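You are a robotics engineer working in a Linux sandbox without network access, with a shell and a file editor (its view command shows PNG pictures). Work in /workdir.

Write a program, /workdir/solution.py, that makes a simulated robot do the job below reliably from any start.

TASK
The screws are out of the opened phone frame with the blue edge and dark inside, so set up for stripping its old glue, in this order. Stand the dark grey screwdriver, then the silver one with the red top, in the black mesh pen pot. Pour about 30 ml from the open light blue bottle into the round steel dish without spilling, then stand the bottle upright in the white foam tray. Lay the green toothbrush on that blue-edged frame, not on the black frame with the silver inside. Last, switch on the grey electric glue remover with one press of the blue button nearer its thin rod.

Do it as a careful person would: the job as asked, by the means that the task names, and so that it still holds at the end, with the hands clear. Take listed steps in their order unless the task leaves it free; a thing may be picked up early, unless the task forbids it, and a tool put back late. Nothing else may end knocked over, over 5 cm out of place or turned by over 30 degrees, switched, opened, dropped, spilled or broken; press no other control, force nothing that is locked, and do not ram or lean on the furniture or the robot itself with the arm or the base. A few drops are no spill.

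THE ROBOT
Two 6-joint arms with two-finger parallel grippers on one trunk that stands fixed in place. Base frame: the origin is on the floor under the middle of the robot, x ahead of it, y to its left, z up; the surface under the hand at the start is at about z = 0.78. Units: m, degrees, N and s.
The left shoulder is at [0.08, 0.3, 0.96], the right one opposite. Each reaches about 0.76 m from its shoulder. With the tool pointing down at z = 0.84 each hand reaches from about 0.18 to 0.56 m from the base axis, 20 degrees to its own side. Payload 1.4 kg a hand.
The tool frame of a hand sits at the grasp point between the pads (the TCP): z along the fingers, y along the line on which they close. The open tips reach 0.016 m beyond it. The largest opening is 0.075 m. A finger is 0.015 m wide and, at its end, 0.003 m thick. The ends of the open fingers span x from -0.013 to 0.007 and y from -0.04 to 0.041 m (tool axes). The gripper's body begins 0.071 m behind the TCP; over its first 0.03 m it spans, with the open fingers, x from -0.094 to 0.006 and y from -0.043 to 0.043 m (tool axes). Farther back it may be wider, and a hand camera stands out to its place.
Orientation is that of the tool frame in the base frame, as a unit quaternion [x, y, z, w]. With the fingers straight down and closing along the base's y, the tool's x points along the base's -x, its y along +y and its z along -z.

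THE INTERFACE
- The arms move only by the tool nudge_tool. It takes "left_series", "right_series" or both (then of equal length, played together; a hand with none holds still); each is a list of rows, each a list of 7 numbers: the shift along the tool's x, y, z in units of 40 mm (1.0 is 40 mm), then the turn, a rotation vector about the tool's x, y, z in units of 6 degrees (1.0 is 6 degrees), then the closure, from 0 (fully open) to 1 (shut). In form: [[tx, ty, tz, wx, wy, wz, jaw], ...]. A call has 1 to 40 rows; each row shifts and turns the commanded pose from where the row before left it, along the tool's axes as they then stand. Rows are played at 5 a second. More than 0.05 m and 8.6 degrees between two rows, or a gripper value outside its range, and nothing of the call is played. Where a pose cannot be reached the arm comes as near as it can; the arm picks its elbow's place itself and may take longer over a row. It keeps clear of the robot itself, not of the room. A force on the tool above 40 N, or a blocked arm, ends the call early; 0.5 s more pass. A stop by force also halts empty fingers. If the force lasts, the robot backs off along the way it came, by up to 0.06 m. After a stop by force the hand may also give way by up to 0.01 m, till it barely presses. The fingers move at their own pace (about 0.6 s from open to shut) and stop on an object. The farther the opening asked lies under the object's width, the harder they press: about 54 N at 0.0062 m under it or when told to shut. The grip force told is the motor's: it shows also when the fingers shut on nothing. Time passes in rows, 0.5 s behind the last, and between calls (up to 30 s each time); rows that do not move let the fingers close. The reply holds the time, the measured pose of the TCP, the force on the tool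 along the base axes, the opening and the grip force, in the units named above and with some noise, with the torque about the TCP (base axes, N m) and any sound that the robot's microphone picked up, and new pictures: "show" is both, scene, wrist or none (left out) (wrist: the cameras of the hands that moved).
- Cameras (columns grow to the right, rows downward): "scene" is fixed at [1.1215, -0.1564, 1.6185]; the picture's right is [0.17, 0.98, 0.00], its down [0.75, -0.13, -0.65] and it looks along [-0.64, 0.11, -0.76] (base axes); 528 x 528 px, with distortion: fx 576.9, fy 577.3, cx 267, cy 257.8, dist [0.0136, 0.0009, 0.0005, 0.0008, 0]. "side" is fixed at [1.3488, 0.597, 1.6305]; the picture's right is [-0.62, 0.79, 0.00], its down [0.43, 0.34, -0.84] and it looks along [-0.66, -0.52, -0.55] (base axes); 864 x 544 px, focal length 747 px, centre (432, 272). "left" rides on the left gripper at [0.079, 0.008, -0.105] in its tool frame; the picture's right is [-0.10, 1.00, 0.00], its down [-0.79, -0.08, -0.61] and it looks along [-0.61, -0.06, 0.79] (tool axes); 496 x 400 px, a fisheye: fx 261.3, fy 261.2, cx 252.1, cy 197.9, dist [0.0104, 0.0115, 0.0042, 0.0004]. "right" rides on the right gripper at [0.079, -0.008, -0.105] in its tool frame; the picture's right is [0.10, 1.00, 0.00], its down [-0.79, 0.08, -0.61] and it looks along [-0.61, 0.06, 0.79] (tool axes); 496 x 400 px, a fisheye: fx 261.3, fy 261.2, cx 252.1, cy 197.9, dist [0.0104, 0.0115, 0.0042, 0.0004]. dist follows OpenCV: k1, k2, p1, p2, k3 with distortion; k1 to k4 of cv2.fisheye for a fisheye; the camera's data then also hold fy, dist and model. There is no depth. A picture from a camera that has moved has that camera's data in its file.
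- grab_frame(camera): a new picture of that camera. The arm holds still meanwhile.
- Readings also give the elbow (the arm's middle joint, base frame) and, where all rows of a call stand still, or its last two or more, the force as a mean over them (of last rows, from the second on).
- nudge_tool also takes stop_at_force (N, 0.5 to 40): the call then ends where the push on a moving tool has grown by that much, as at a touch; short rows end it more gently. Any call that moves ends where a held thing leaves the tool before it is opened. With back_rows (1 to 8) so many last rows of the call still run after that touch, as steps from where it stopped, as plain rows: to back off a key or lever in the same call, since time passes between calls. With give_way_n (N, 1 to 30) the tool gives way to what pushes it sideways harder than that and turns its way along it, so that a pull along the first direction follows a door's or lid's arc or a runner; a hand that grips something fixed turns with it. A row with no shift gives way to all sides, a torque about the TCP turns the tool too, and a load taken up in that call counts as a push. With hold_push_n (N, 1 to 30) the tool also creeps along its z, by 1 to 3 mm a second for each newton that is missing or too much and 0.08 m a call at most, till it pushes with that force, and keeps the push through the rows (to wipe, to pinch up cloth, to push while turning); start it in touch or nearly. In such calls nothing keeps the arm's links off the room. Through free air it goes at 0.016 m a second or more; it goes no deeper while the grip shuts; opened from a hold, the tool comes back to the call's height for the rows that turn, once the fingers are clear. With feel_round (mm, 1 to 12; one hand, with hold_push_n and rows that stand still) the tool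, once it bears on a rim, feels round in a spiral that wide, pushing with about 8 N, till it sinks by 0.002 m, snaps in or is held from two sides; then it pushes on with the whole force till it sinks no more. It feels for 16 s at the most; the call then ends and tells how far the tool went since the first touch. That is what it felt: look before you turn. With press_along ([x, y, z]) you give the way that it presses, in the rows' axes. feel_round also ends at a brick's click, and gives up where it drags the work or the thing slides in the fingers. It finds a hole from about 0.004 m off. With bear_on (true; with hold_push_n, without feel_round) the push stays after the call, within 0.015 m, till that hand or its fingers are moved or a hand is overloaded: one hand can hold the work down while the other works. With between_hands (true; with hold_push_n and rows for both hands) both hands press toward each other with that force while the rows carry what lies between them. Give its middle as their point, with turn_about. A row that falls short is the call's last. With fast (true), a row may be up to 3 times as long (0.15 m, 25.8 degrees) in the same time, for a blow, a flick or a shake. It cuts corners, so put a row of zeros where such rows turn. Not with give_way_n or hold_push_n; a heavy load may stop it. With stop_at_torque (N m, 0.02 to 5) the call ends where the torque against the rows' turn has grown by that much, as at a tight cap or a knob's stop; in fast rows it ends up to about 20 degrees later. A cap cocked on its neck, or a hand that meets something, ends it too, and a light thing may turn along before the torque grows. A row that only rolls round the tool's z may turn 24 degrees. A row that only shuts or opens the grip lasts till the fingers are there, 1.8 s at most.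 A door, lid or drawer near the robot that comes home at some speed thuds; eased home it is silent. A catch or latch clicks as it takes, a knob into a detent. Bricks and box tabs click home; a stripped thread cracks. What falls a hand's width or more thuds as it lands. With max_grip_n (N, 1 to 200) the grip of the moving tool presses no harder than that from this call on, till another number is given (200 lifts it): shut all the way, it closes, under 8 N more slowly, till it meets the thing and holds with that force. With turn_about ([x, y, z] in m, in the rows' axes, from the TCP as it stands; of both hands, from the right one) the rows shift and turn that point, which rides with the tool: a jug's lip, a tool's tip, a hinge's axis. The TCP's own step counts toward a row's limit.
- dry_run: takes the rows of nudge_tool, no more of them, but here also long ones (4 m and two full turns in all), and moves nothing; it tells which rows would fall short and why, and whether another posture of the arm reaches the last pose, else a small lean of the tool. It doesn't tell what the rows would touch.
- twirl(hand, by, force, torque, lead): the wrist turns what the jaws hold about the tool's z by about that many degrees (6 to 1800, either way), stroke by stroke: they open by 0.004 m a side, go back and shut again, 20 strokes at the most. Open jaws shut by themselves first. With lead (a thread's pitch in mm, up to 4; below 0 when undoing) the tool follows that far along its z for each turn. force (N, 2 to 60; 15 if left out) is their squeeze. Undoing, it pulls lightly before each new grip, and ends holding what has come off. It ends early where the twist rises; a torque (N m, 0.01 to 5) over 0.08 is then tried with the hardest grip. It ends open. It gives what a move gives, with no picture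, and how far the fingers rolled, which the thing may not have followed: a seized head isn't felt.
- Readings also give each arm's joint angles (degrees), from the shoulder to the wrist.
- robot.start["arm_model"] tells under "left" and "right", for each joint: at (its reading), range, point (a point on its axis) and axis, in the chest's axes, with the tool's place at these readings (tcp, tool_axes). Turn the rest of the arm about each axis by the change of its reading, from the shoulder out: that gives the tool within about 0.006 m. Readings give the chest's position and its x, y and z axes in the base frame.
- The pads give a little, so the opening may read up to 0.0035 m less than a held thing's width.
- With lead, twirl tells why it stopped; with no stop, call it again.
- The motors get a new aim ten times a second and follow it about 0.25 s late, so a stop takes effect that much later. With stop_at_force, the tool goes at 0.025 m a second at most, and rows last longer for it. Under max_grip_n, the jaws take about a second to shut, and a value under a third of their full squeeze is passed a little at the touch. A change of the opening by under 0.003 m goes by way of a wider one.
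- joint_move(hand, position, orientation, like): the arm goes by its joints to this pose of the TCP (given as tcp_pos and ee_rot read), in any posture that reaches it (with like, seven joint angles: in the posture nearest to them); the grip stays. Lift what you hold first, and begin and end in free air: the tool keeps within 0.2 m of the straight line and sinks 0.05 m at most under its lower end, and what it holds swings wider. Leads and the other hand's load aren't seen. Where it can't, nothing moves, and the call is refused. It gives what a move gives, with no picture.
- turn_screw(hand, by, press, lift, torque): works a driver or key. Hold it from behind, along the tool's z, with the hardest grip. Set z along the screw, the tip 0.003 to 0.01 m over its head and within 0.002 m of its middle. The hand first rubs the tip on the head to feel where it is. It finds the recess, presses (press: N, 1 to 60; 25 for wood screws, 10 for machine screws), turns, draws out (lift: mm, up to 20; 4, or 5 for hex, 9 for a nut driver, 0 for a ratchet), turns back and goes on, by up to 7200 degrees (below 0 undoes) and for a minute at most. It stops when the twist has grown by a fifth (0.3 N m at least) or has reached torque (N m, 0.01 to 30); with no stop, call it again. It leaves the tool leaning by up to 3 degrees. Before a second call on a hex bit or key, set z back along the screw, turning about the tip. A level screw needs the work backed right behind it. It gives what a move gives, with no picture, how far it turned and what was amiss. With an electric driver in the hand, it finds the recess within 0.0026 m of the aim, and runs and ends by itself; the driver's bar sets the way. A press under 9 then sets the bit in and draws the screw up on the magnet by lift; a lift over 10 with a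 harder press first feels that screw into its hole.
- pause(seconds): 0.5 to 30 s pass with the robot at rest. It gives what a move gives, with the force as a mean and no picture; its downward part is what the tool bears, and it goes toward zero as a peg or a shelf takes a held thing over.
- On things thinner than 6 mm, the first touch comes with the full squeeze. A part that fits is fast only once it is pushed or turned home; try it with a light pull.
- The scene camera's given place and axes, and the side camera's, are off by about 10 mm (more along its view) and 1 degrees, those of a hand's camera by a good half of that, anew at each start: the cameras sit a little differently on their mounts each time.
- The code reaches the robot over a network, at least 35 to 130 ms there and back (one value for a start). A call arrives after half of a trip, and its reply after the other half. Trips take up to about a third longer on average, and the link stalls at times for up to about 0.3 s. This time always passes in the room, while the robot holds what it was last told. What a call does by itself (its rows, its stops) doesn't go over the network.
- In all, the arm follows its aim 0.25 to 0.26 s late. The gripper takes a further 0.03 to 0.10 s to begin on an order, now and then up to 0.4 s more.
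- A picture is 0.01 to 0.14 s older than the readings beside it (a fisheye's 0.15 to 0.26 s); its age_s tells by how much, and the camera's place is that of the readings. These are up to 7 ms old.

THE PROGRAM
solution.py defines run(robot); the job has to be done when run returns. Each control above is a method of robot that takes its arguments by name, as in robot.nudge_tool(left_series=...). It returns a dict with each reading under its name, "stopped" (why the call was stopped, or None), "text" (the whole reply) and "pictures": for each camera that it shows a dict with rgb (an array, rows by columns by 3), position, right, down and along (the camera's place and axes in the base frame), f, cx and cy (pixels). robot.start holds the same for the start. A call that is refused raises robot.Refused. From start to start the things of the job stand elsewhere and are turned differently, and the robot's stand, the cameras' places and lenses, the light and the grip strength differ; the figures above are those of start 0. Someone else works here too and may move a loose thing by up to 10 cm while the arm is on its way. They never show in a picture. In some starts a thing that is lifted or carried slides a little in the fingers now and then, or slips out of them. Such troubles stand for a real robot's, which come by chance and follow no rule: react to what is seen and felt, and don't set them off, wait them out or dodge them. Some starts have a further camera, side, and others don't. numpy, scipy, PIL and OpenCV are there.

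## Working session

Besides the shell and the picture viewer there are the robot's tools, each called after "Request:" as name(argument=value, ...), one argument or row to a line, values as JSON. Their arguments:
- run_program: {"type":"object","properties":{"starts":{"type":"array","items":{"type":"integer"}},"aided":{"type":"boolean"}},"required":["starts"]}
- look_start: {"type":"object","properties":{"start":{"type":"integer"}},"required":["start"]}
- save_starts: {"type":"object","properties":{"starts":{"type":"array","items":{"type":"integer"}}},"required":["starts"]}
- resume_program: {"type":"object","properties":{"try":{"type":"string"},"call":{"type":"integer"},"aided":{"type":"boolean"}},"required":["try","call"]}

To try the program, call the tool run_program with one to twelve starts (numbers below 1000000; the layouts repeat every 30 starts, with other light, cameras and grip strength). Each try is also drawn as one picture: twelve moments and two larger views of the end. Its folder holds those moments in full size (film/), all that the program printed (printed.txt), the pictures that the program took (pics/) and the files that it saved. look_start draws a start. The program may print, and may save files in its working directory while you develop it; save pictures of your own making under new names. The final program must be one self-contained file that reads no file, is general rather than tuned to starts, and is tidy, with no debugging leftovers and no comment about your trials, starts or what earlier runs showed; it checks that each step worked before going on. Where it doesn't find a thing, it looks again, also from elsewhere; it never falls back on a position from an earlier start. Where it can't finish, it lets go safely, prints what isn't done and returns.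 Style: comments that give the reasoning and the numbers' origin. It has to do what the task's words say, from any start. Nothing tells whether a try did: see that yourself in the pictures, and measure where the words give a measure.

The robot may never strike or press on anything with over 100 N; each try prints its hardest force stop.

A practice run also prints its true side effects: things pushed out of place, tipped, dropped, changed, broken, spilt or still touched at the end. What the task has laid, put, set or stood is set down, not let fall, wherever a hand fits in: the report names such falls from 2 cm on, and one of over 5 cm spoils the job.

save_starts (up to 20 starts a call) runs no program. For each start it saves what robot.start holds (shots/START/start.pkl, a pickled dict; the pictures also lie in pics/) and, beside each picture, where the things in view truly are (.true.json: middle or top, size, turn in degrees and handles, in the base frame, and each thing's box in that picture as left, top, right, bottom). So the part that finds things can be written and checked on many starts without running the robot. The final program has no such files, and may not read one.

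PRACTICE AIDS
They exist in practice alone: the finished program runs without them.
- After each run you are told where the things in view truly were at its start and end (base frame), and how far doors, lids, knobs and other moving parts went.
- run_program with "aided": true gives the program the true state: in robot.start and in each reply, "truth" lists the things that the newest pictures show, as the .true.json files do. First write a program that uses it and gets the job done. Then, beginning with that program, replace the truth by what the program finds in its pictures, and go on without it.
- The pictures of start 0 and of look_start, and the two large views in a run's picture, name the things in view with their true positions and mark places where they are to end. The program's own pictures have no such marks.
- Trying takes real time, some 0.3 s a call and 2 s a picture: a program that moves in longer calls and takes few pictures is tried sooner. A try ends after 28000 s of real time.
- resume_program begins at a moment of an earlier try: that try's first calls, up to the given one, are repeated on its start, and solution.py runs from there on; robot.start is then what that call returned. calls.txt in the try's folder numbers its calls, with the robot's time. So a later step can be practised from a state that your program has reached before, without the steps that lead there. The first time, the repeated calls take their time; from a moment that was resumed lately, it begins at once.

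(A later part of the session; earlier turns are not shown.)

```bash
cd /workdir && cat src/d_sight.py src/d_trough.py src/e_job.py
```

```text
# ---------------------------------------------------------------------------
# Finding things: each is a set of coloured patches in space, fitted to all pictures at once
# ---------------------------------------------------------------------------

def spots(xs, ys, z):
    """Sample points as rows of x, y, z and a sideways shift, which only round outlines need."""
    return np.stack(combinations(xs, ys, z, 0.0), 1)


def ring(radii, z, x=0.0, count=24):
    angle, radius = combinations(np.arange(count) * 2 * np.pi / count, radii)
    return np.stack(np.broadcast_arrays(x + radius * np.cos(angle), radius * np.sin(angle), z, 0.0), 1)


def border(x, y, z):
    along = np.linspace(-0.9, 0.9, 9)
    return np.vstack([spots(x * along, [-y, y], z), spots([-x, x], y * along[::2], z)])


def flanks(xs, aside):
    """Points on both sides of the x axis, as it is seen."""
    return np.stack(combinations(xs, 0.0, 0.0, [-aside, aside]), 1)


def skirt(points):
    """Points beside a rim. From one side the thing's wall hides them, so its foot may stand in."""
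    return np.array([points, points * [1, 1, 0, 1]])


def lathe(axis, places, radii):
    """Points just inside and just outside the outline of a round part, from wherever it is seen."""
    along = np.linspace(places[0], places[-1], 3 + int((places[-1] - places[0]) / 0.007))
    radius = np.interp(along, places, radii)
    centres = along[:, None] * np.eye(3)[axis]
    inner = np.maximum(radius - 0.0015, 0)
    return [np.vstack([np.c_[centres, sign * aside] for aside in asides for sign in (-1, 1)])
            for asides in ((inner, 0.35 * inner), (radius + 0.0015, radius + 0.0035))]


class Model:
    """What a thing looks like: patches that have a colour (+1) or must not have it (-1).

    The first patch surrounds the model's origin, or the point `level` above it; the search starts there.
    """

    def __init__(self, name, patches, level, rest=np.eye(4), axis=0, turns=1):
        self.name, self.patches, self.level, self.axis, self.turns = name, patches, level, axis, turns
        self.rest = shift(z=BENCH) @ rest   # its pose when it rests on the bench at the base's origin

    def lying(self, x, y, yaw):
        return shift(x, y) @ turn("z", yaw) @ self.rest

    def rate(self, patch, frames, views):
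        """How well one patch fits, from 0 to 1, for each of these poses of the thing."""
        points, shade, sign = patch
        layers, points = len(points) if points.ndim == 3 else 1, points.reshape(-1, 4)
        centres = apply(frames, points[:, :3]).astype(np.float32)
        total = weights = 0
        for view in views:
            where, worth = centres, view.detail(frames[:, :3, 3])
            if points[:, 3].any():   # an outline is only good when it is seen from the side
                across = np.cross(frames[:, :3, self.axis], unit(frames[:, :3, 3] - view.eye))
                where = centres + (points[:, 3:] * unit(across)[:, None]).astype(np.float32)
                worth = worth * (1.0 if isinstance(view, TopView) else (across ** 2).sum(1))
            seen = view.sample(view.tones, where)
            seen = seen.reshape(len(frames), layers, -1, 4)
            weight = seen[..., 3].min(1) * worth[:, None]
            total = total + (weight * (sign * (likeness(seen, shade) - 0.5)).max(1)).sum(1)
            weights = weights + weight.sum(1)
        return 0.5 + total / (weights + 0.01 * weight.shape[1])   # what no picture shows is undecided

    def score(self, frames, views):
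        """The harmonic mean over the patches, which one bad patch pulls down."""
        return 1 / np.mean([1 / (0.1 + self.rate(patch, frames, views)) for patch in self.patches], 0) - 0.1

    def fit(self, posed, guess, spread, views, rounds=7):
        """Improve the numbers from which `posed` makes a pose, by trying random ones near the best."""
        random, spread = np.random.default_rng(0), np.array(spread, float)
        for _ in range(rounds):
            trials = guess + spread * random.normal(size=(50 * len(spread), len(spread)))
            elite = trials[np.argsort(-self.score(posed(*trials.T), views))[:5 * len(spread)]]
            guess, spread = elite.mean(0), 0.3 * spread + 0.8 * elite.std(0)
        return self.score(posed(*guess)[None], views)[0], guess

    def candidates(self, top):
        """Places and turns that look promising in a top view; each patch weeds out more of them."""
        cells = top.grid[::2, ::2][(top.on_bench & (likeness(top.tones, self.patches[0][1]) > 0.3))[::2, ::2]]
        cell, yaw = combinations(np.arange(len(cells)), np.arange(self.turns) * 2 * np.pi / self.turns)
        guesses, cost = np.c_[cells[cell.astype(int), :2], yaw], np.zeros(len(yaw))
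        for points, shade, sign in self.patches:
            points = points.reshape(-1, 4)
            points = points[abs(points[:, 2] + self.rest[2, 3] - top.grid[0, 0, 2]) < 0.013]
            if len(points) and len(guesses):
                points = points[::max(1, len(points) * len(guesses) // 1500000) | 1]
                rate = self.rate((points, shade, sign), self.lying(*guesses.T), [top])
                guesses, cost = guesses[rate > 0.2], (cost + 1 / (0.1 + rate))[rate > 0.2]
        guesses = guesses[np.argsort(cost)]
        distinct = []
        while len(guesses) and len(distinct) < 8:
            distinct.append(guesses[0])
            guesses = guesses[(np.linalg.norm(guesses[:, :2] - guesses[0, :2], axis=1) > 0.02)
                              | (np.cos(guesses[:, 2] - guesses[0, 2]) < 0.5)]
        return distinct

    def refit(self, frame, views, spread=0.002, rounds=7):
        """The best score and resting pose near this one."""
        place = frame[:3, 3]
        views = sorted(views, key=lambda view: -view.detail(place) * view.sample(view.usable, place[None])[0])[:6]
        spread = [spread, spread, 12 * spread] if self.turns > 1 else [2 * spread, 2 * spread, 0]
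        score, guess = self.fit(self.lying, np.r_[place[:2], heading(frame)], spread, views, rounds)
        return score, self.lying(*guess)

    def find(self, views, top):
        """Scores and poses at which the thing may be resting on the bench, the best first."""
        rough = [self.refit(self.lying(*guess), views, 0.004, 3) for guess in self.candidates(top)]
        rough.sort(key=lambda fit: -fit[0])
        return sorted((self.refit(frame, views) for _, frame in rough[:3]), key=lambda fit: -fit[0])


class TopView(View):
    """The bench as from straight above, sharp at one height: the median of each cell's best views."""

    CELL = 0.0015

    def __init__(self, views, level, low, high):
        self.grid = plan_grid(*(np.arange(low[k], high[k], self.CELL) for k in (0, 1)), BENCH + level)
        self.frame = shift(y=1.0, z=1000.0)
        seen = np.array([view.sample(view.tones, self.grid.astype(np.float32)) for view in views])
        weights = seen[..., 3] * [view.detail(self.grid) for view in views]
        order = np.argsort(-weights, 0)[:5]
        seen = np.take_along_axis(seen, order[..., None], 0)
        count = (seen[..., 3] > 0.99).sum(0)
        seen = np.sort(np.where(seen[..., 3:] > 0.99, seen, 9), 0)
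        self.tones = np.take_along_axis(seen, np.maximum(count - 1, 0)[None, ..., None] // 2, 0)[0]
        self.tones[..., 3] = count > 0
        ground = cv2.erode((likeness(self.tones, GROUND) > 0.5).astype(np.uint8), np.ones((9, 9)))
        self.on_bench = np.zeros(ground.shape, np.uint8)
        if ground.any():
            cv2.fillConvexPoly(self.on_bench, cv2.convexHull(cv2.findNonZero(ground)), 1)
        self.on_bench = cv2.dilate(self.on_bench, np.ones((31, 31))) > 0

    def pixels(self, points):
        return ((points - self.grid[0, 0]) / self.CELL)[..., 1::-1]

    def detail(self, points):
        return np.ones(points.shape[:-1])


def round_part(axis, places, radii, shade, stout=1.0):
    """The two patches of a round part: its colour inside its outline, and not just outside."""
    inside, outside = lathe(axis, places, radii)
    return [(inside, shade, 1), (outside * [1, 1, 1, stout], shade, -1)]


def tip_surround(x):
    """Bare ground on both sides of a screwdriver's bit, which ends at x, and beyond it."""
    return (np.vstack([spots(x - np.array([0, 0.006, 0.012, 0.018]), [-0.005, 0.005], 0.004),
                       spots(x + np.array([0.004, 0.007]), 0, 0)]) * [1, 1, 0, 1], GROUND, 1)


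# All sizes are measured in close pictures of the things. The screwdrivers' x runs toward the tip,
# and their wide caps tilt them by 2 degrees.
GREY_DRIVER = Model("dark grey screwdriver", [
    *round_part(0, [-0.023, 0.023, 0.031], [0.0062, 0.0062, 0.003], DARK), tip_surround(0.053),
    *round_part(0, [-0.052, -0.026], [0.0045, 0.0045], DARK), (flanks(np.linspace(-0.02, 0.03, 6), 0.011), GROUND, 1),
    (flanks([-0.064, -0.06, -0.056], 0.0068), DARK, 1),
    (spots(np.linspace(0.035, 0.05, 5), 0, 0), GROUND, -1)], 0.007, shift(z=0.0068) @ turn("y", 0.035), turns=90)
SILVER_DRIVER = Model("silver screwdriver", [
    (flanks([-0.003, 0, 0.003], 0.0058), RED, 1), *round_part(0, [0.009, 0.062], [0.0047, 0.0047], SILVER),
    tip_surround(0.133), *round_part(0, [0.064, 0.07, 0.091, 0.103], [0.0047, 0.0057, 0.0057, 0.003], SILVER),
    (flanks([-0.008, 0.008], 0.0065), RED, -1),
    (spots(np.linspace(0.108, 0.13, 6), 0, 0), GROUND, -1)], 0.007, shift(z=0.0085) @ turn("y", 0.035), turns=90)
# The toothbrush is 11 mm thick one way and 15 mm the other, and may lie either way.
TOOTHBRUSH = Model("green toothbrush", [
    *round_part(0, [-0.029, 0.0, 0.025], [0.0055, 0.006, 0.0045], GREEN, 1.25),
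    *round_part(0, [-0.074, -0.033], [0.0055, 0.0055], DARK, 1.2),
    (lathe(0, [-0.09, -0.078], [0.004, 0.0055])[0], GREEN, 1),
    (spots(np.linspace(0.03, 0.05, 5), 0, 0), GREEN, 1)], 0.007, shift(z=0.006), turns=90)
POT = Model("pen pot", [
    (ring([0.015, 0.036], 0.003), DARK, 1), (skirt(ring([0.0425, 0.046], 0.098)), DARK, -1),
    (ring(0.039, 0.096, count=48), DARK, 1), (ring([0.0425, 0.045], 0.099), DARK, -1),
    (skirt(ring(0.05, 0.098)), GROUND, 1)], 0.007)
BOTTLE = Model("light blue bottle", [
    *round_part(2, [0.01, 0.05], [0.0183, 0.0183], LIGHT_BLUE), (ring(0.01, 0.028, count=8), LIGHT_BLUE, 1),
    (skirt(ring(0.03, 0.028)), LIGHT_BLUE, -1), (skirt(ring(0.026, 0.028)), GROUND, 1),
    (lathe(2, [0.055, 0.09], [0.0183, 0.0183])[1], LIGHT_BLUE, -1), (ring(0.0155, 0.097), LIGHT_BLUE, 1),
    (ring([0.002, 0.0055], 0.122, count=8), BLACK, 1)], 0.028, axis=2)
DISH = Model("steel dish", [
    (ring([0.008, 0.02], 0.015), SILVER, 1), (ring([0.039, 0.043], 0.025), STEEL, 1),
    (skirt(ring(0.047, 0.025)), STEEL, -1), (skirt(ring([0.049, 0.055], 0.025)), GROUND, 1)], 0.028)
TRAY = Model("white foam tray", [
    (spots(np.linspace(-0.07, 0.07, 7), [-0.025, 0, 0.025], 0.005), WHITE, 1),
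    (border(0.087, 0.043, 0.014), SILVER, 1), (skirt(border(0.092, 0.048, 0.014)), SILVER, -1),
    (skirt(border(0.097, 0.053, 0.014)), GROUND, 1)], 0.007, turns=60)
FRAME = Model("blue-edged phone frame", [
    (spots(np.linspace(-0.035, 0.034, 6), [-0.02, 0, 0.02], 0.005), DARK, 1),
    (spots(np.linspace(-0.06, 0.06, 13), [-0.0305, 0.0305], 0.007), SILVER, 1),
    (spots(0.041, np.linspace(-0.024, 0.024, 9), 0.006), SILVER, 1),
    (spots([-0.056, -0.05, 0.049, 0.053], [-0.015, 0, 0.015], 0.005), DARK, 1),
    (border(0.085, 0.042, 0.008), GROUND, 1)], 0.007, turns=90)
# Its origin lies under the power button; the rod points along x and the other button is 42 mm back.
REMOVER = Model("glue remover", [
    (ring(0.0035, 0.028, count=12), BLUE, 1), (ring(0.0035, 0.028, -0.042, 12), BLUE, 1),
    (np.vstack([ring(radius, 0.028, x, 8) for x in (0, -0.042) for radius in (0.008, 0.011)]), BLUE, -1),
    (spots([-0.072, -0.066, -0.06, -0.054], [-0.006, 0, 0.006], 0.026), STEEL, 1),
    (spots([0.035, 0.045, 0.055], [-0.006, 0.006], 0.014), GROUND, 1),
    (spots(np.linspace(0.025, 0.08, 12), 0, 0.014), GROUND, -1)], 0.028, turns=72)
THINGS = [GREY_DRIVER, SILVER_DRIVER, TOOTHBRUSH, POT, BOTTLE, DISH, TRAY, FRAME, REMOVER]


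class Gauge:
    """Measures the clear liquid in the dish by how far refraction lifts the shiny edge of its floor."""

    # The inside as radius and height over the floor, measured in close pictures:
    # a flat floor, a fillet, and a sloping wall up to the rim.
    INSIDE = np.array([[0.0, 0.0], [0.0328, 0.0], [0.0355, 0.0009], [0.0376, 0.0033], [0.0445, 0.0233]])
    RIM, INDEX = 0.045, 1.35   # the rim's outer radius; water bends light by 1.33 and alcohol by 1.37

    def __init__(self, view, dish):
        self.empty = self.edges(view, self.rim(view, dish), 0.0)

    def rim(self, view, dish):
        """The middle of the rim as this very picture shows it, to a fraction of a pixel."""
        centre, outward = dish[:3, 3] + TUBES[DISH][1] * UP, ring(1.0, 0.0, count=120)[:, :3]
        for reach in (0.008, 0.003, 0.002):
            steps = np.linspace(-reach, reach, 41)
            colours = view.sample(view.smooth, centre + outward[:, None] * (self.RIM + steps)[:, None])
            # Going outward, grey steel turns to orange: the bench, or its mirror image in the outer wall.
            rise = ndimage.gaussian_filter1d(colours[..., 0] - colours[..., 2], 0.008 / reach, order=1)
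            rays = centre + self.RIM * outward - view.eye
            slopes = outward - UP * ((outward * rays).sum(1) / rays[:, 2])[:, None]
            found, move = steps[rise.argmax(1)], np.zeros(3)
            for tolerance in (reach, 0.001, 0.0004, 0.0004):
                weight = rise.max(1).clip(0) / (1 + ((found - slopes @ move) / tolerance) ** 2)
                move = np.linalg.lstsq(slopes * weight[:, None], found * weight, rcond=None)[0]
            centre = centre + move
        return centre

    def edges(self, view, rim, depth):
        """How the brightness changes across the far fillet, looked up where this depth would show it."""
        radii = np.linspace(0.029, 0.0392, 52)
        heights = np.interp(radii, *self.INSIDE.T)
        angles = np.arctan2(*(rim - view.eye)[1::-1]) + np.linspace(-1.1, 1.1, 100)[:, None]
        points = rim + np.stack(np.broadcast_arrays(radii * np.cos(angles), radii * np.sin(angles),
                                                    heights - self.INSIDE[-1, 1]), -1)
        rays = unit(points - view.eye)
        bent = np.sqrt(self.INDEX ** 2 - 1 + rays[..., 2] ** 2)   # Snell's law
        lift = np.maximum(depth - heights, 0) * (1 / abs(rays[..., 2]) - 1 / bent)
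        shade = view.sample(view.tones, points + lift[..., None] * rays * [1, 1, 0])[..., 0]
        return unit(ndimage.gaussian_filter1d(shade.mean(0), 1.5, order=1))

    def read(self, view, dish):
        """The millilitres in the dish, and how well (0 to 1) its floor then matches the empty one."""
        rim, depths = self.rim(view, dish), np.linspace(0, 0.015, 151)
        matches = [self.edges(view, rim, depth) @ self.empty for depth in depths]
        volumes = np.cumsum(np.pi * np.interp(depths[1:], *self.INSIDE[1:, ::-1].T) ** 2 * depths[1])
        return 1e6 * np.r_[0, volumes][np.argmax(matches)], max(matches)


# ---------------------------------------------------------------------------
# Getting to know the bench
# ---------------------------------------------------------------------------

class Cell:
    """The robot at its bench: both arms, the calibration and the obstacles."""

    def __init__(self, robot):
        self.robot, self.room = robot, Room()
        self.survey = Survey({side: Chain(robot.start, side) for side in SIDES})
        self.arms = {side: Arm(robot, side, self.survey, self.room) for side in SIDES}
        self.arms["left"].other, self.arms["right"].other = self.arms["right"], self.arms["left"]
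        self.fixed = [camera for camera in ("scene", "side") if camera in robot.start["pictures"]]

    def overview(self):
        """New pictures from the fixed cameras."""
        return [self.survey.place(View(camera, self.robot.grab_frame(camera=camera)["pictures"][camera]))
                for camera in self.fixed]

    def rest_pose(self, arm):
        """High and drawn in, where the hand hides nothing and is clear of the tallest thing."""
        return shift(0.27, arm.chain.base[1], BENCH + 0.33) @ turn("y", -0.6) @ DOWN

    def park(self, arm):
        if np.linalg.norm((arm.tool - self.rest_pose(arm))[:3, 3]) > 0.03:
            arm.travel(self.rest_pose(arm))

    def rise(self, arm):
        """Leave the start posture. Nothing is known of the bench yet, so the way is upward."""
        for tilt in (0.0, 0.2, 0.3):   # a tightly folded arm can only rise with its hand tilting forward
            raised = pose((turn("y", -tilt) @ arm.tool)[:3, :3], arm.tool[:3, 3] + 0.04 * UP)
            path = arm.chain.backward(np.array([raised, self.rest_pose(arm), self.rest_pose(arm)]))
            path[1, 3] = path[:, 3].min()   # and the elbow has to open before the wrist bends
            if not np.isnan(path).any() and arm.allowed(path):
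                return arm.drive(path)
        raise Setback(f"the {arm.side} arm cannot leave its start posture")

    def look_round(self, arm, count):
        """Take pictures of the bench from postures as unlike each other as possible."""
        survey = self.survey
        mine = [view for view in survey.views if view.camera == arm.side]
        tried = [np.nan_to_num(arm.chain.backward(view.tool)) for view in mine]
        size = 2500
        tools = (shift(*arm.chain.base[:2]) @ turn("z", arm.random.uniform(-1.3, 1.3, size))
                 @ shift(x=arm.random.uniform(0.25, 0.55, size), z=BENCH + arm.random.uniform(0.14, 0.36, size))
                 @ turn("y", -arm.random.uniform(-0.1, 0.7, size)) @ turn("x", arm.random.uniform(-0.45, 0.45, size))
                 @ DOWN @ turn("z", arm.random.uniform(-1.6, 1.6, size)))
        q = arm.chain.backward(tools)
        good = arm.slack(q) > 0.12
        good[good] = arm.gap(q[good], FULL_OPEN) > 0.035
        tools, q = tools[good], q[good]
        # How many of the marks near this arm each picture would show, within 0.45 m and 45 degrees.
        marks = survey.marks[np.linalg.norm(survey.marks - arm.chain.base, axis=1) < 0.72]
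        lines = apply(inverse(tools @ inverse(mine[0].tool) @ mine[0].frame), marks)
        far = np.linalg.norm(lines, axis=-1)
        shown = ((far < 0.45) & (lines[..., 2] > 0.7 * far) & (lines[..., 1] < 0)).sum(1)
        good = shown >= np.percentile(shown, 60)
        tools, q, chosen = tools[good], q[good], []
        for _ in range(count):
            unlike = np.linalg.norm((q[:, None] - np.array(tried)) * [1.3, 1.3, 1, 1, 1.3, 0.7], axis=-1).min(1)
            chosen.append(unlike.argmax())
            tried.append(q[chosen[-1]])
        arm.opening = FULL_OPEN
        while chosen:
            nearest = min(chosen, key=lambda k: abs(q[k] - arm.q).max())
            chosen.remove(nearest)
            arm.travel(tools[nearest])
            survey.add(arm.look())

    def get_bearings(self):
        """Calibrate the cameras and the arms, and map the obstacles."""
        pictures = self.robot.start["pictures"]
        for arm in self.arms.values():
            self.rise(arm)
        for view in self.overview():
            self.survey.add(view)
        for side, arm in self.arms.items():
            told = pose(Rotation.from_quat(self.robot.start[side + "_ee_rot"]).as_matrix(),
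                        self.robot.start[side + "_tcp_pos"])
            self.survey.add(View(side, pictures[side], told, self.robot.start[side + "_grip_width"]))
        for side, arm in self.arms.items():
            self.look_round(arm, 4)             # above everything that could stand there
            self.room.carve(self.survey.views)
            self.look_round(arm, 3)             # lower, now that the obstacles are known
            self.survey.find_tips([view for view in self.survey.views if view.camera == side][1:])
            self.park(arm)
        self.room.carve(self.survey.views)

    def peek(self, point, arms=None, avoid=(), far=0.19, slant=0.0):
        """A close picture of a point, about `slant` off the vertical and unlike the views in `avoid`."""
        best = []
        for arm in arms or self.arms.values():
            size, draw = 1500, arm.random.uniform
            # The point is to lie in the middle of the picture's upper half, clear of the fingers.
            ray = turn("z", draw(-np.pi, np.pi, size)) @ turn("y", draw(0, 1.1, size))
            away = far * draw(1, 1.6, size)
            tools = (pose(position=point) @ ray @ shift(z=away) @ inverse(pose(ray[:, :3, :3])) @ ray
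                     @ turn("z", draw(-np.pi, np.pi, size)) @ DOWN @ turn("y", 0.33) @ shift(-0.079, 0, 0.105))
            q = arm.chain.backward(tools)
            good = np.flatnonzero(arm.slack(q) > 0.08)
            good = good[arm.gap(q[good], FULL_OPEN) > 0.03] if len(good) else good
            for k in good:
                line = ray[k, :3, 2]
                alike = max([line @ unit(view.eye - point) for view in avoid], default=0)
                best.append((abs(np.arccos(line[2]) - slant) + 4 * away[k] + 6 * max(alike - 0.8, 0)
                             + 0.1 * abs(q[k] - arm.q).max(), arm, tools[k]))
        if not best:
            raise Setback("no hand can get a close view")
        _, arm, tool = min(best, key=lambda option: option[0])
        self.park(arm.other)
        arm.opening = FULL_OPEN
        arm.travel(tool)
        return arm.look()
```

```bash
cd /workdir && cat src/f_steps.py src/z_dev.py src/z_pour.py src/z_exp.py off.py
```

```text
# ---------------------------------------------------------------------------
# Ways to grasp and to put down. Each is a function of a few free numbers, with their bounds.
# ---------------------------------------------------------------------------

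def rod(axis, places, radii):
    """Balls that fill a round thing."""
    along = np.linspace(places[0], places[-1], 2 + int((places[-1] - places[0]) / 0.008))
    return balls(along[:, None] * np.eye(3)[axis], np.interp(along, places, radii))


SHAPES = {GREY_DRIVER: rod(0, [-0.06, -0.05, 0.023, 0.034, 0.053], [0.009, 0.006, 0.006, 0.002, 0.002]),
          SILVER_DRIVER: rod(0, [0.0, 0.01, 0.095, 0.106, 0.133], [0.0075, 0.005, 0.006, 0.002, 0.002]),
          TOOTHBRUSH: rod(0, [-0.09, 0.09], [0.008, 0.008]),
          BOTTLE: rod(2, [0.012, 0.09, 0.108, 0.116], [0.019, 0.019, 0.011, 0.011])}
TUBES = {POT: (0.04, 0.098, 0.003), BOTTLE: (0.019, 0.123, 0.019), DISH: (0.046, 0.025, 0.046)}   # radius, height, wall
# Where a slim thing is pinched, and its width there. The screwdrivers are held just below their
# caps, so that their tips reach the pot's floor while the fingers are at its rim.
PINCHES = {GREY_DRIVER: (-0.059, 0.0175, 0.75), SILVER_DRIVER: (0.026, 0.0094, 0.45), TOOTHBRUSH: (0.0, 0.015, 0.75)}
BOTTLE_WIDTH, BOTTLE_LIP = 0.0365, np.array([0.009, 0, 0.122])


def stream_gap(tools, bottles):
    """How far the falling liquid stays beyond the fingers' tips or their slanted edges."""
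    stream = apply(bottles, BOTTLE_LIP[None] * UP) - np.array([0.015, 0.035, 0.06])[:, None] * UP
    x, _, z = np.moveaxis(apply(inverse(tools), stream), -1, 0)
    return np.maximum(0.64 * z - 0.77 * x - 0.012, z - TIP).min((-1, -2))


def optimise(merit, bounds, random):
    """The numbers with the highest merit: one wide random search, then variations on the best."""
    low, high = np.array(bounds, float).T
    trials = random.uniform(low, high, (1000 * len(low), len(low)))
    for spread in np.geomspace(0.1, 0.012, 4 + len(low)):
        values = merit(trials.T)
        best = trials[np.argsort(-values)[:10]]
        if values.max() < -5:   # nothing is even within reach
            break
        trials = np.repeat(best, 20, 0) + spread * (high - low) * random.normal(size=(200, len(low)))
        leap = random.random(trials.shape) < 0.5 / len(low)
        trials = np.where(leap, random.uniform(low, high, trials.shape), np.clip(trials, low, high))
        trials[::20] = best
    return values.max(), best[0]


def pinch(frame, along, width, most):
    """Across a slim thing, with the hand tilted along it and the fingertips 1 mm over the bench."""
    middle = apply(frame, np.array([[along, 0, 0]]))[0]

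    def tools(tilt, flip):
        # Where the thing's axis crosses a finger's two edges, from the corner at the straight one.
        # The tip is 10 mm wide and the other edge slants by 0.59.
        up = middle[2] - BENCH - 0.001 + 0.01 * np.minimum(np.sin(tilt), 0)
        ends = up * np.tan(tilt), (up - 0.01 * np.sin(tilt)) * np.tan(tilt - 0.59) - 0.01 * np.cos(tilt)
        return (pose(position=middle) @ turn("z", heading(frame) + np.pi * np.round(flip))
                @ shift(x=np.mean(ends, 0), z=-up) @ turn("y", -tilt) @ DOWN @ shift(x=-FINGER_EDGE, z=-TIP))
    return tools, [(-min(most, 0.6), most), (0, 1)]


def clasp(frame):
    """Round the bottle's body, slanting down from any side."""
    def tools(side, tilt, height):
        return (pose(position=frame[:3, 3]) @ turn("z", side) @ shift(z=height) @ turn("y", -tilt)
                @ DOWN @ shift(x=0.002, z=-0.002))
    return tools, [(-np.pi, np.pi), (0.8, 1.2), (0.05, 0.08)]


def into_pot(pot, model):
    """Down along its own axis, until the tip is 2 mm over the pot's floor (4 mm thick)."""
    def frames(direction, lean, spin, back, aside):
        stood = (pose(position=pot[:3, 3]) @ turn("z", direction) @ shift(-back, aside, 0.006) @ turn("y", lean)
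                 @ turn("z", spin) @ turn("y", np.pi / 2) @ shift(x=-SHAPES[model][-1, 0]))
        return shift(z=np.array([0.115, 0.03, 0])) @ stood[..., None, :, :]
    aside = 0.0 if model is GREY_DRIVER else 0.022
    return frames, [(-np.pi, np.pi), (0.2, 0.4), (-np.pi, np.pi), (0.005, 0.028), (-aside, aside)]


def onto_frame(frame):
    """Middle on middle and lengthwise, either way round; the frame's top is 11 mm over the bench."""
    def frames(flip, askew):
        laid = frame @ turn("z", np.pi * np.round(flip) + askew) @ shift(z=0.011 + 0.007)
        return laid[..., None, :, :] @ shift(z=np.array([0.04, 0]))
    return frames, [(0, 1), (-0.2, 0.2)]


def into_tray(tray):
    """Upright near the tray's middle; its floor is 4 mm over the bench."""
    def frames(along, spin):
        return (tray @ shift(x=along, z=0.004) @ turn("z", spin))[..., None, :, :] @ shift(z=np.array([0.035, 0]))
    return frames, [(-0.025, 0.025), (-np.pi, np.pi)]


def over_dish(dish, tilts=np.radians([0, 30, 55, 70, 85, 98])):
    """Tilting about the lip, which stays over the dish, as low as the bottle's foot allows."""
    def frames(direction, spin, more_spin, height):
        direction, spin, more_spin, height = (np.asarray(v)[..., None] for v in (direction, spin, more_spin, height))
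        lip = np.maximum(height, 0.045 + 0.122 * np.cos(tilts) + 0.009 * np.sin(tilts))
        return (pose(position=dish[:3, 3]) @ turn("z", direction) @ shift(x=-0.01, z=lip) @ turn("y", tilts)
                @ pose(position=-BOTTLE_LIP) @ turn("z", spin + more_spin * tilts))
    return frames, [(-np.pi, np.pi), (-np.pi, np.pi), (-0.6, 0.6), (0.055, 0.09)]


# ---------------------------------------------------------------------------
# The job
# ---------------------------------------------------------------------------

class Job(Cell):
    SURE = 0.68   # things score 0.8 and more in close pictures, and other things under 0.6

    def __init__(self, robot):
        super().__init__(robot)
        self.places = {}
        self.random = np.random.default_rng(0)

    def note(self, model, frame):
        self.places[model] = frame
        if model in TUBES:
            self.room.note_tube(model.name, frame[:2, 3], *TUBES[model])

    def take_stock(self):
        views = self.survey.views
        tops = {level: TopView(views, level, (0.05, -0.9), (0.9, 0.7)) for level in {m.level for m in THINGS}}
        for model in THINGS:
            found = model.find(views, tops[model.level])
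            if found:
                self.note(model, found[0][1])

    def locate(self, model):
        """Where a thing is now, from new close pictures; they are returned too."""
        for _ in range(4):
            guess = self.places[model]
            middle = apply(guess, SHAPES[model][:, :3]).mean(0) if model in SHAPES else guess[:3, 3]
            views = [self.peek(middle)]
            views.append(self.peek(middle, avoid=views, slant=0.6))
            score, frame = model.refit(guess, views, 0.003)
            if score < 0.8:
                found = model.find(views, TopView(views, model.level, middle[:2] - 0.2, middle[:2] + 0.2))
                score, frame = max([(score, frame), *found], key=lambda fit: fit[0])
            note("locate", model, score, frame)
            if score > self.SURE:
                self.note(model, frame)
                if apart(frame, guess) < 0.04:
                    return frame, views
        raise Setback(f"the {model.name} is not to be found")

    # -- planning

    def legs(self, model, hold, goals, numbers, release):
        """The legs of putting a thing down; `hold` is its pose in the hand."""
        legs, load = [], carried(hold, SHAPES[model])
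        for frames, bounds in goals:
            tools = frames(*numbers[:len(bounds)]) @ inverse(hold)[..., None, :, :]
            legs.append((tools, release, load, (BOTTLE.name,) if model is BOTTLE else ()))
            numbers = numbers[len(bounds):]
        away = 0.05 if model is BOTTLE else 0.015
        return legs + [(tools[..., (-1, 0), :, :] @ shift(z=-away), release, NOTHING, (model.name,))]

    def merit(self, arm, model, hold, goals, numbers, release, before=()):
        legs = self.legs(model, hold, goals, numbers, release)
        tools = legs[0][0]
        pouring = tools.shape[1] > 4
        merit = arm.merit([*before, *(legs[:1] if pouring and len(goals) == 1 else legs)])
        if pouring:
            merit = soft_least(np.array([merit, stream_gap(tools[:, 3:], tools[:, 3:] @ hold[..., None, :, :]) / 0.016]))
        return merit

    def plan_grasp(self, model, frame, grasp, goals, opening, release):
        """The arm and the grasp with which both taking the thing and putting it down go best."""
        tools, bounds = grasp
        options = []
        for arm in self.arms.values():
            def merit(numbers):
                tool = tools(*numbers[:len(bounds)])
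                taking = tool[:, None] @ shift(z=np.array([-0.06, 0])), opening, NOTHING, (model.name,)
                return self.merit(arm, model, inverse(tool) @ frame, goals, numbers[len(bounds):], release, [taking])
            value, numbers = optimise(merit, bounds + [b for _, more in goals for b in more], self.random)
            note("plan", model, arm.side, value, numbers)
            options.append((value, arm, tools(*numbers[:len(bounds)])))
        value, arm, tool = max(options, key=lambda option: option[0])
        if value < 0.1:
            raise Setback(f"no hand can take the {model.name} to its place")
        return arm, tool

    def plan_put(self, arm, model, hold, goal, release):
        value, numbers = optimise(lambda numbers: self.merit(arm, model, hold, [goal], numbers, release),
                                  goal[1], self.random)
        note("put", model, arm.side, value, numbers)
        if value < 0.05:
            raise Setback(f"the {model.name} cannot be put down as it is held")
        return numbers, [leg[0] for leg in self.legs(model, hold, [goal], numbers, release)]

    def elbow_room(self, model, frame, views):
        """The opening and the sideways shift that fit between a slim thing and its neighbours."""
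        along, width, _ = PINCHES[model]
        steps, edges = np.arange(width / 2 + 0.004, width / 2 + 0.024, 0.001), []
        for sign in (-1, 1):
            points = apply(frame, plan_grid(along + np.array([-0.006, 0, 0.006]), sign * steps, 0))
            bare = np.max([view.sample(view.ground, points).mean(0) for view in views], 0) > 0.5
            free = steps[np.argmin(np.r_[bare[:-1], False])]
            # The fingertip is 4 mm thick; it goes midway, but 3 to 9 mm from the thing.
            edges.append(sign * np.clip((width / 2 + free - 0.004) / 2, width / 2 + 0.003, width / 2 + 0.009))
        return edges[1] - edges[0], np.mean(edges)

    # -- taking and putting down

    def take(self, arm, model, frame, tool, opening, width, aside=0.0):
        """Grasp a thing and lift it; returns its pose in the hand."""
        hold = inverse(tool) @ frame
        self.park(arm.other)
        arm.opening = max(opening, 0.05)
        arm.travel(tool @ shift(z=-0.06))
        view = arm.look()
        score, seen = model.refit(frame, [view])
        note("hover", model, score, seen)
        if score < 0.55 or apart(seen, frame) > 0.012:
            raise Setback(f"the {model.name} is no longer where it was")
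        # This picture is taken in nearly the posture of the grasp, so it has the last word sideways.
        across = tool[:3, 1] * ((seen @ inverse(hold) - tool)[:3, 3] @ tool[:3, 1])
        tool = pose(position=across + aside * frame[:3, 1]) @ tool
        arm.opening = opening
        arm.line(tool @ shift(z=-0.025))
        arm.settle(tool @ shift(z=-0.02), 0.002)
        miss = arm.settle(tool)
        note("down", model, miss, arm.tool)
        if miss > 0.004:
            raise Setback(f"something is in the way of the fingers at the {model.name}")
        arm.grip(0.0)
        note("shut", model, arm.width)
        if not width - 0.005 < arm.width < width + 0.004:
            raise Setback(f"the fingers did not close on the {model.name}")
        hold = inverse(arm.tool) @ pose(position=arm.tool[:3, 1] * ((arm.tool - seen)[:3, 3] @ arm.tool[:3, 1])) @ frame
        hold[1, 3] = 0   # the fingers centre it
        arm.load = carried(hold, SHAPES[model])
        self.room.tubes.pop(model.name, None)
        arm.line(shift(z=0.04) @ arm.tool, GENTLE)
        note("lifted", model, arm.width, arm.look())
        return hold

    def put(self, arm, model, run, away, release):
        if model is BOTTLE:
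            arm.line(run[0], GENTLE)
        else:
            arm.travel(run[0])
        arm.settle(run[0], 0.003)
        note("above", model, arm.width, arm.look(), self.overview())
        arm.line(blend(run[-1], run[0], 0.008 / apart(run[-1], run[0])), GENTLE)
        miss = arm.settle(run[-1], 0.0015)
        note("there", model, miss, arm.look(), self.overview())
        arm.grip(release)
        arm.load = NOTHING
        for tool in away:
            arm.line(tool, GENTLE)

    def move_slim(self, model, target, way):
        release = PINCHES[model][1] + 0.012
        place, _ = self.locate(target)
        frame, views = self.locate(model)
        opening, aside = self.elbow_room(model, frame, views)
        note("room", opening, aside)
        for arm in self.arms.values():
            self.park(arm)
        arm, tool = self.plan_grasp(model, frame, pinch(frame, *PINCHES[model]), [way(place)], opening, release)
        hold = self.take(arm, model, frame, tool, opening, PINCHES[model][1], aside)
        numbers, (run, away) = self.plan_put(arm, model, hold, way(place), release)
        self.put(arm, model, run, away, release)
        return numbers

    # -- the steps

    def stand_grey_driver(self):
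        direction = self.move_slim(GREY_DRIVER, POT, lambda pot: into_pot(pot, GREY_DRIVER))[0]
        # It topples the way it leant, until it spans the pot from the floor's edge to the rim.
        leaning = pose(position=self.places[POT][:3, 3]) @ turn("z", direction) @ shift(-0.036, 0, 0.004) @ turn("y", 0.66)
        self.room.shapes["in the pot"] = carried(leaning, rod(2, [0, 0.03, 0.115], [0.002, 0.006, 0.009]))
        note("after", self.peek(self.places[POT][:3, 3] + 0.05 * UP))

    def stand_silver_driver(self):
        self.move_slim(SILVER_DRIVER, POT, lambda pot: into_pot(pot, SILVER_DRIVER))
        self.room.note_tube("screwdrivers", self.places[POT][:2, 3], 0.055, 0.14, 0.055)
        self.room.shapes.clear()
        note("after", self.peek(self.places[POT][:3, 3] + 0.05 * UP))

    def lay_toothbrush(self):
        self.move_slim(TOOTHBRUSH, FRAME, onto_frame)
        note("after", self.peek(self.places[FRAME][:3, 3]))

    def switch_on(self):
        frame, views = self.locate(REMOVER)
        for arm in self.arms.values():
            self.park(arm)

        def tools(spin, pitch, roll):
            slanted = turn("z", spin) @ turn("y", pitch) @ turn("x", roll) @ DOWN
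            # The lowest part of the shut fingertips (10 by 6 mm) is to meet the button's middle.
            low = np.clip(-10 * slanted[..., 2, :2], -1, 1) * [0.005, 0.003]
            return pose(position=frame[:3, 3] + 0.028 * UP) @ slanted @ shift(-0.001 - low[..., 0], -low[..., 1], -TIP)

        options = []
        for arm in self.arms.values():
            def merit(numbers):
                run = shift(z=np.array([0.05, -0.003])) @ tools(*numbers)[:, None]
                return arm.merit([(run, 0.0, NOTHING, ())]) - 0.5 * np.hypot(*numbers[1:])
            value, numbers = optimise(merit, [(-np.pi, np.pi), (-0.5, 0.5), (-0.3, 0.3)], self.random)
            note("plan", arm.side, value, numbers)
            options.append((value, arm, tools(*numbers)))
        _, arm, tool = max(options, key=lambda option: option[0])
        arm.opening = 0.05
        arm.travel(shift(z=0.05) @ tool)
        score, seen = REMOVER.refit(frame, [arm.look()])
        note("hover", REMOVER, score, seen)
        arm.grip(0.0)
        arm.line(shift(z=0.02) @ tool, GENTLE)
        arm.settle(shift(z=0.012) @ tool, 0.002)
        arm.settle(shift(z=0.005) @ tool)
        start = arm.aim
        for depth in np.arange(0.002, 0.0181, 0.002):
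            arm.send([shift(z=-depth) @ start])
            note("press", depth, (arm.tool - tool)[:3, 3], arm.reply["text"][-120:] if "sound" in arm.reply["text"] else "", arm.reply[arm.side + "_ft_force"])
        arm.line(shift(z=0.05) @ tool, GENTLE)
        note("after", self.peek(frame[:3, 3]))

import pickle, time, traceback, io, sys, glob
class Rec:
    def __init__(s,robot): s.robot=robot;s.start=robot.start;s.Refused=robot.Refused;s.log=[('start',{},robot.start)];s.truth={};s.base=0;s.see(robot.start)
    def see(s,r):
        for t in r.get('truth',None) or []:
            if 'centre' not in t or any(w in t['name'] for w in('band','swivel','pick')) or t['name']=='phone': continue
            o=s.truth.setdefault(t['name'],t)
            if np.linalg.norm(np.subtract(o['centre'],t['centre']))>.01:
                P('   [truth]',t['name'],o['centre'],'->',t['centre'],t.get('yaw'),t.get('tilt'),'call',s.base+len(s.log)-1);s.truth[t['name']]=t
    def __getattr__(s,n):
        def f(**k):
            r=getattr(s.robot,n)(**k);s.log.append((n,k,r));s.see(r)
            if r.get('stopped') or any('sound' in key or 'heard' in key for key in r): P('   [call %d]'%(s.base+len(s.log)-1),r.get('stopped'),{key:v for key,v in r.items() if 'sound' in key or 'heard' in key})
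            return r
        return f
    def save(s): pickle.dump(s.log,open('log.pkl','wb'))
np.set_printoptions(suppress=True,precision=3,linewidth=200)
F=open('out.txt','w');NV=[0];REC=[None]
def P(*a): print(*a,file=F,flush=True)
def show(a):
    if isinstance(a,Model): return a.name
    if isinstance(a,View):
        NV[0]+=1;cv2.imwrite('v%03d.png'%NV[0],a.lens['rgb'][...,::-1]);pickle.dump((a.camera,a.lens,a.told_tool,a.tool,a.frame,None),open('v%03d.pkl'%NV[0],'wb'));return '<v%03d %s>'%(NV[0],a.camera)
    if isinstance(a,list) and a and isinstance(a[0],View): return ' '.join(map(show,a))
    if isinstance(a,np.ndarray) and a.shape==(4,4): return '(%.1f %.1f %.1f |%.0f)'%(*(1000*a[:3,3]),np.degrees(heading(a)))
    if isinstance(a,(float,np.floating)): return '%.4f'%a
    return str(a)
def note(*a): P('%4d %4.0f'%(REC[0].base+len(REC[0].log)-1,time.process_time()) if REC[0] else '',*map(show,a))
def _view(t):
    cam,lens,tt,tool,frame,wob,us=t;v=View(cam,lens);v.told_tool,v.tool,v.frame,v.wobble=tt,tool,frame,wob;v.usable=us.astype(np.float32);v.tones[...,3]=v.usable;v.bench*=v.usable;v.ground*=v.usable;return v
class Pk(pickle.Pickler):
    def persistent_id(s,o):
        if isinstance(o,Rec): return 'robot'
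        if isinstance(o,Model): return [k for k,v in globals().items() if v is o][0]
        if (isinstance(o,type) or o is _view) and globals().get(o.__name__) is o and o.__module__==Rec.__module__: return o.__name__
    def reducer_override(s,o):
        if type(o) is View: return _view,((o.camera,o.lens,o.told_tool,o.tool,o.frame,o.wobble,o.usable.astype(np.uint8)),)
        return NotImplemented
def load(path,robot):
    class Un(pickle.Unpickler):
        def persistent_load(s,k): return robot if k=='robot' else globals()[k]
    n,job=Un(open(path,'rb')).load()
    if robot is not None: robot.base=n
    return job
def check(job,name):
    n=job.robot.base+len(job.robot.log)-1;Pk(open('ck_%s.pkl'%name,'wb')).dump((n,job));P('== checkpoint',name,'call',n)
def run(robot):
    robot=REC[0]=Rec(robot)
    try: exp(robot)
    except Exception: P(traceback.format_exc()); print('EXC')
    finally: robot.save()
def glance(j,arm,hold,point,slant=.6,far=.15):
    size,draw=30000,arm.random.uniform
    ray=turn("z",draw(-np.pi,np.pi,size))@turn("y",draw(0.2,1.0,size));away=far*draw(1,1.5,size)
    cam=[inverse(v.tool)@v.frame for v in j.survey.views if v.camera==arm.side][0]
    eyes=pose(position=point)@ray@shift(z=away)@turn("z",draw(-np.pi,np.pi,size))@DOWN@turn("y",draw(.45,.6,size)*np.sign(draw(-1,1,size)))@turn("x",-draw(.2,.35,size))
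    tools=eyes@inverse(cam);q=arm.chain.backward(tools)
    good=np.flatnonzero((arm.slack(q)>.08)&((tools@hold)[:,2,2]>np.cos(1.08)))
    good=good[arm.gap(q[good])>.035]
    cost=[3*abs(np.arccos(ray[k,2,2])-slant)+4*away[k]+.2*abs(q[k]-arm.q).max() for k in good]
    k=good[np.argmin(cost)];note('glance options',len(good),np.arccos(ray[k,2,2]),away[k],np.degrees(np.arccos((tools[k]@hold)[2,2])))
    return tools[k]
def exp(robot):
    j=load('/workdir/runs/017_start0/ck_held.pkl',robot)
    dish=j.places[DISH];arm=j.arms['right'];hold=j.hold;o=arm.other
    tilts=np.radians([0,30,55,70,85,98,108])
    goal=over_dish(dish,tilts)
    numbers,_=j.plan_put(arm,BOTTLE,hold,goal,.06)
    at=lambda d: shift(z=.025*np.clip((80-np.atleast_1d(d))/30,0,1))@over_dish(dish,np.radians(np.atleast_1d(d)))[0](*numbers)@inverse(hold)
    arm.line(shift(z=.045)@arm.tool,GENTLE)
    arm.line(at(0)[0],GENTLE);arm.drive(arm.chain.backward(at(np.arange(5,56,5))),GENTLE)
    P_=dish[:3,3]+.01*UP
    gs=[glance(j,arm,hold,P_,s) for s in(.5,.85)]
    def inspect(tag):
        vs=[]
        for g in gs:
            arm.line(g,(.02,4));vs.append(arm.look());ov=j.overview() if g is gs[0] else ov
            arm.line(at(55)[0],(.02,4))
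        note('inspect',tag,vs,ov)
    inspect(0);check(j,'ready')
    for d in (78,82,85,88,91,95,104):
        arm.drive(arm.chain.backward(at(np.linspace(55,70,4)[1:])),GENTLE)
        arm.drive(arm.chain.backward(at(np.linspace(70,d,8)[1:])),(.006,1.5))
        for rows in (1,8,15):
            arm.send([arm.aim]*rows,show='both' if rows<5 else 'wrist');r=arm.reply
            vs=[j.survey.place(View('right',r['pictures']['right'],arm.told,arm.width))]+[View(c,r['pictures'][c]) for c in('scene','side') if c in r['pictures']]
            b=arm.tool@hold;T={t['name']:t for t in r['truth']}
            note('tilt',d,r['time'],np.degrees(np.arccos(b[2,2])),apply(b,BOTTLE_LIP[None]*UP)[0]-dish[:3,3],vs,arm.width,T['alcohol bottle']['tilt'],T['alcohol bottle']['foot_top_z'])
        arm.drive(arm.chain.backward(at(np.linspace(d,55,8)[1:])),GENTLE)
        inspect(d)
def exp(robot):
    j=Job(robot);j.get_bearings();j.take_stock()
    for m,f in j.places.items(): note(m,f)
    for n in ('stand_grey_driver','stand_silver_driver','lay_toothbrush','switch_on'):
        check(j,n);getattr(j,n)()
    check(j,'end')
"""offline: from off import * ; ck(path) -> job ; replay(dir, tail) runs the tail's exp on the recorded log"""
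import rp,sys,os,pickle,traceback,numpy as np
G={'__name__':'offline'}
rp.code(G);os.makedirs('/tmp/off',exist_ok=True);os.chdir('/tmp/off')
exec(compile(open('/workdir/src/z_dev.py').read(),'z_dev','exec'),G);G['F']=sys.stdout;os.chdir('/workdir')
_show=G['show']
G['show']=lambda a:'<view>' if isinstance(a,G['View']) else _show(a)
G['check']=lambda *a:None
globals().update({k:v for k,v in G.items() if not k.startswith('__')})
def ck(path): return G['load'](path,None)
def V(d,n): return rp.mk(pickle.load(open(f'{d}/v{n:03d}.pkl','rb')),G)
def replay(d,tail):
    """returns the locals of every frame at the end"""
    exec(compile(open(f'/workdir/src/{tail}.py').read(),tail,'exec'),G)
    r=G['REC'][0]=G['Rec'](rp.Replay(d))
    try: G['exp'](r)
    except BaseException as e:
        print('stopped:',repr(e));tb=e.__traceback__;out={}
        while tb: out[tb.tb_frame.f_code.co_name]=tb.tb_frame.f_locals;tb=tb.tb_next
        return out
```

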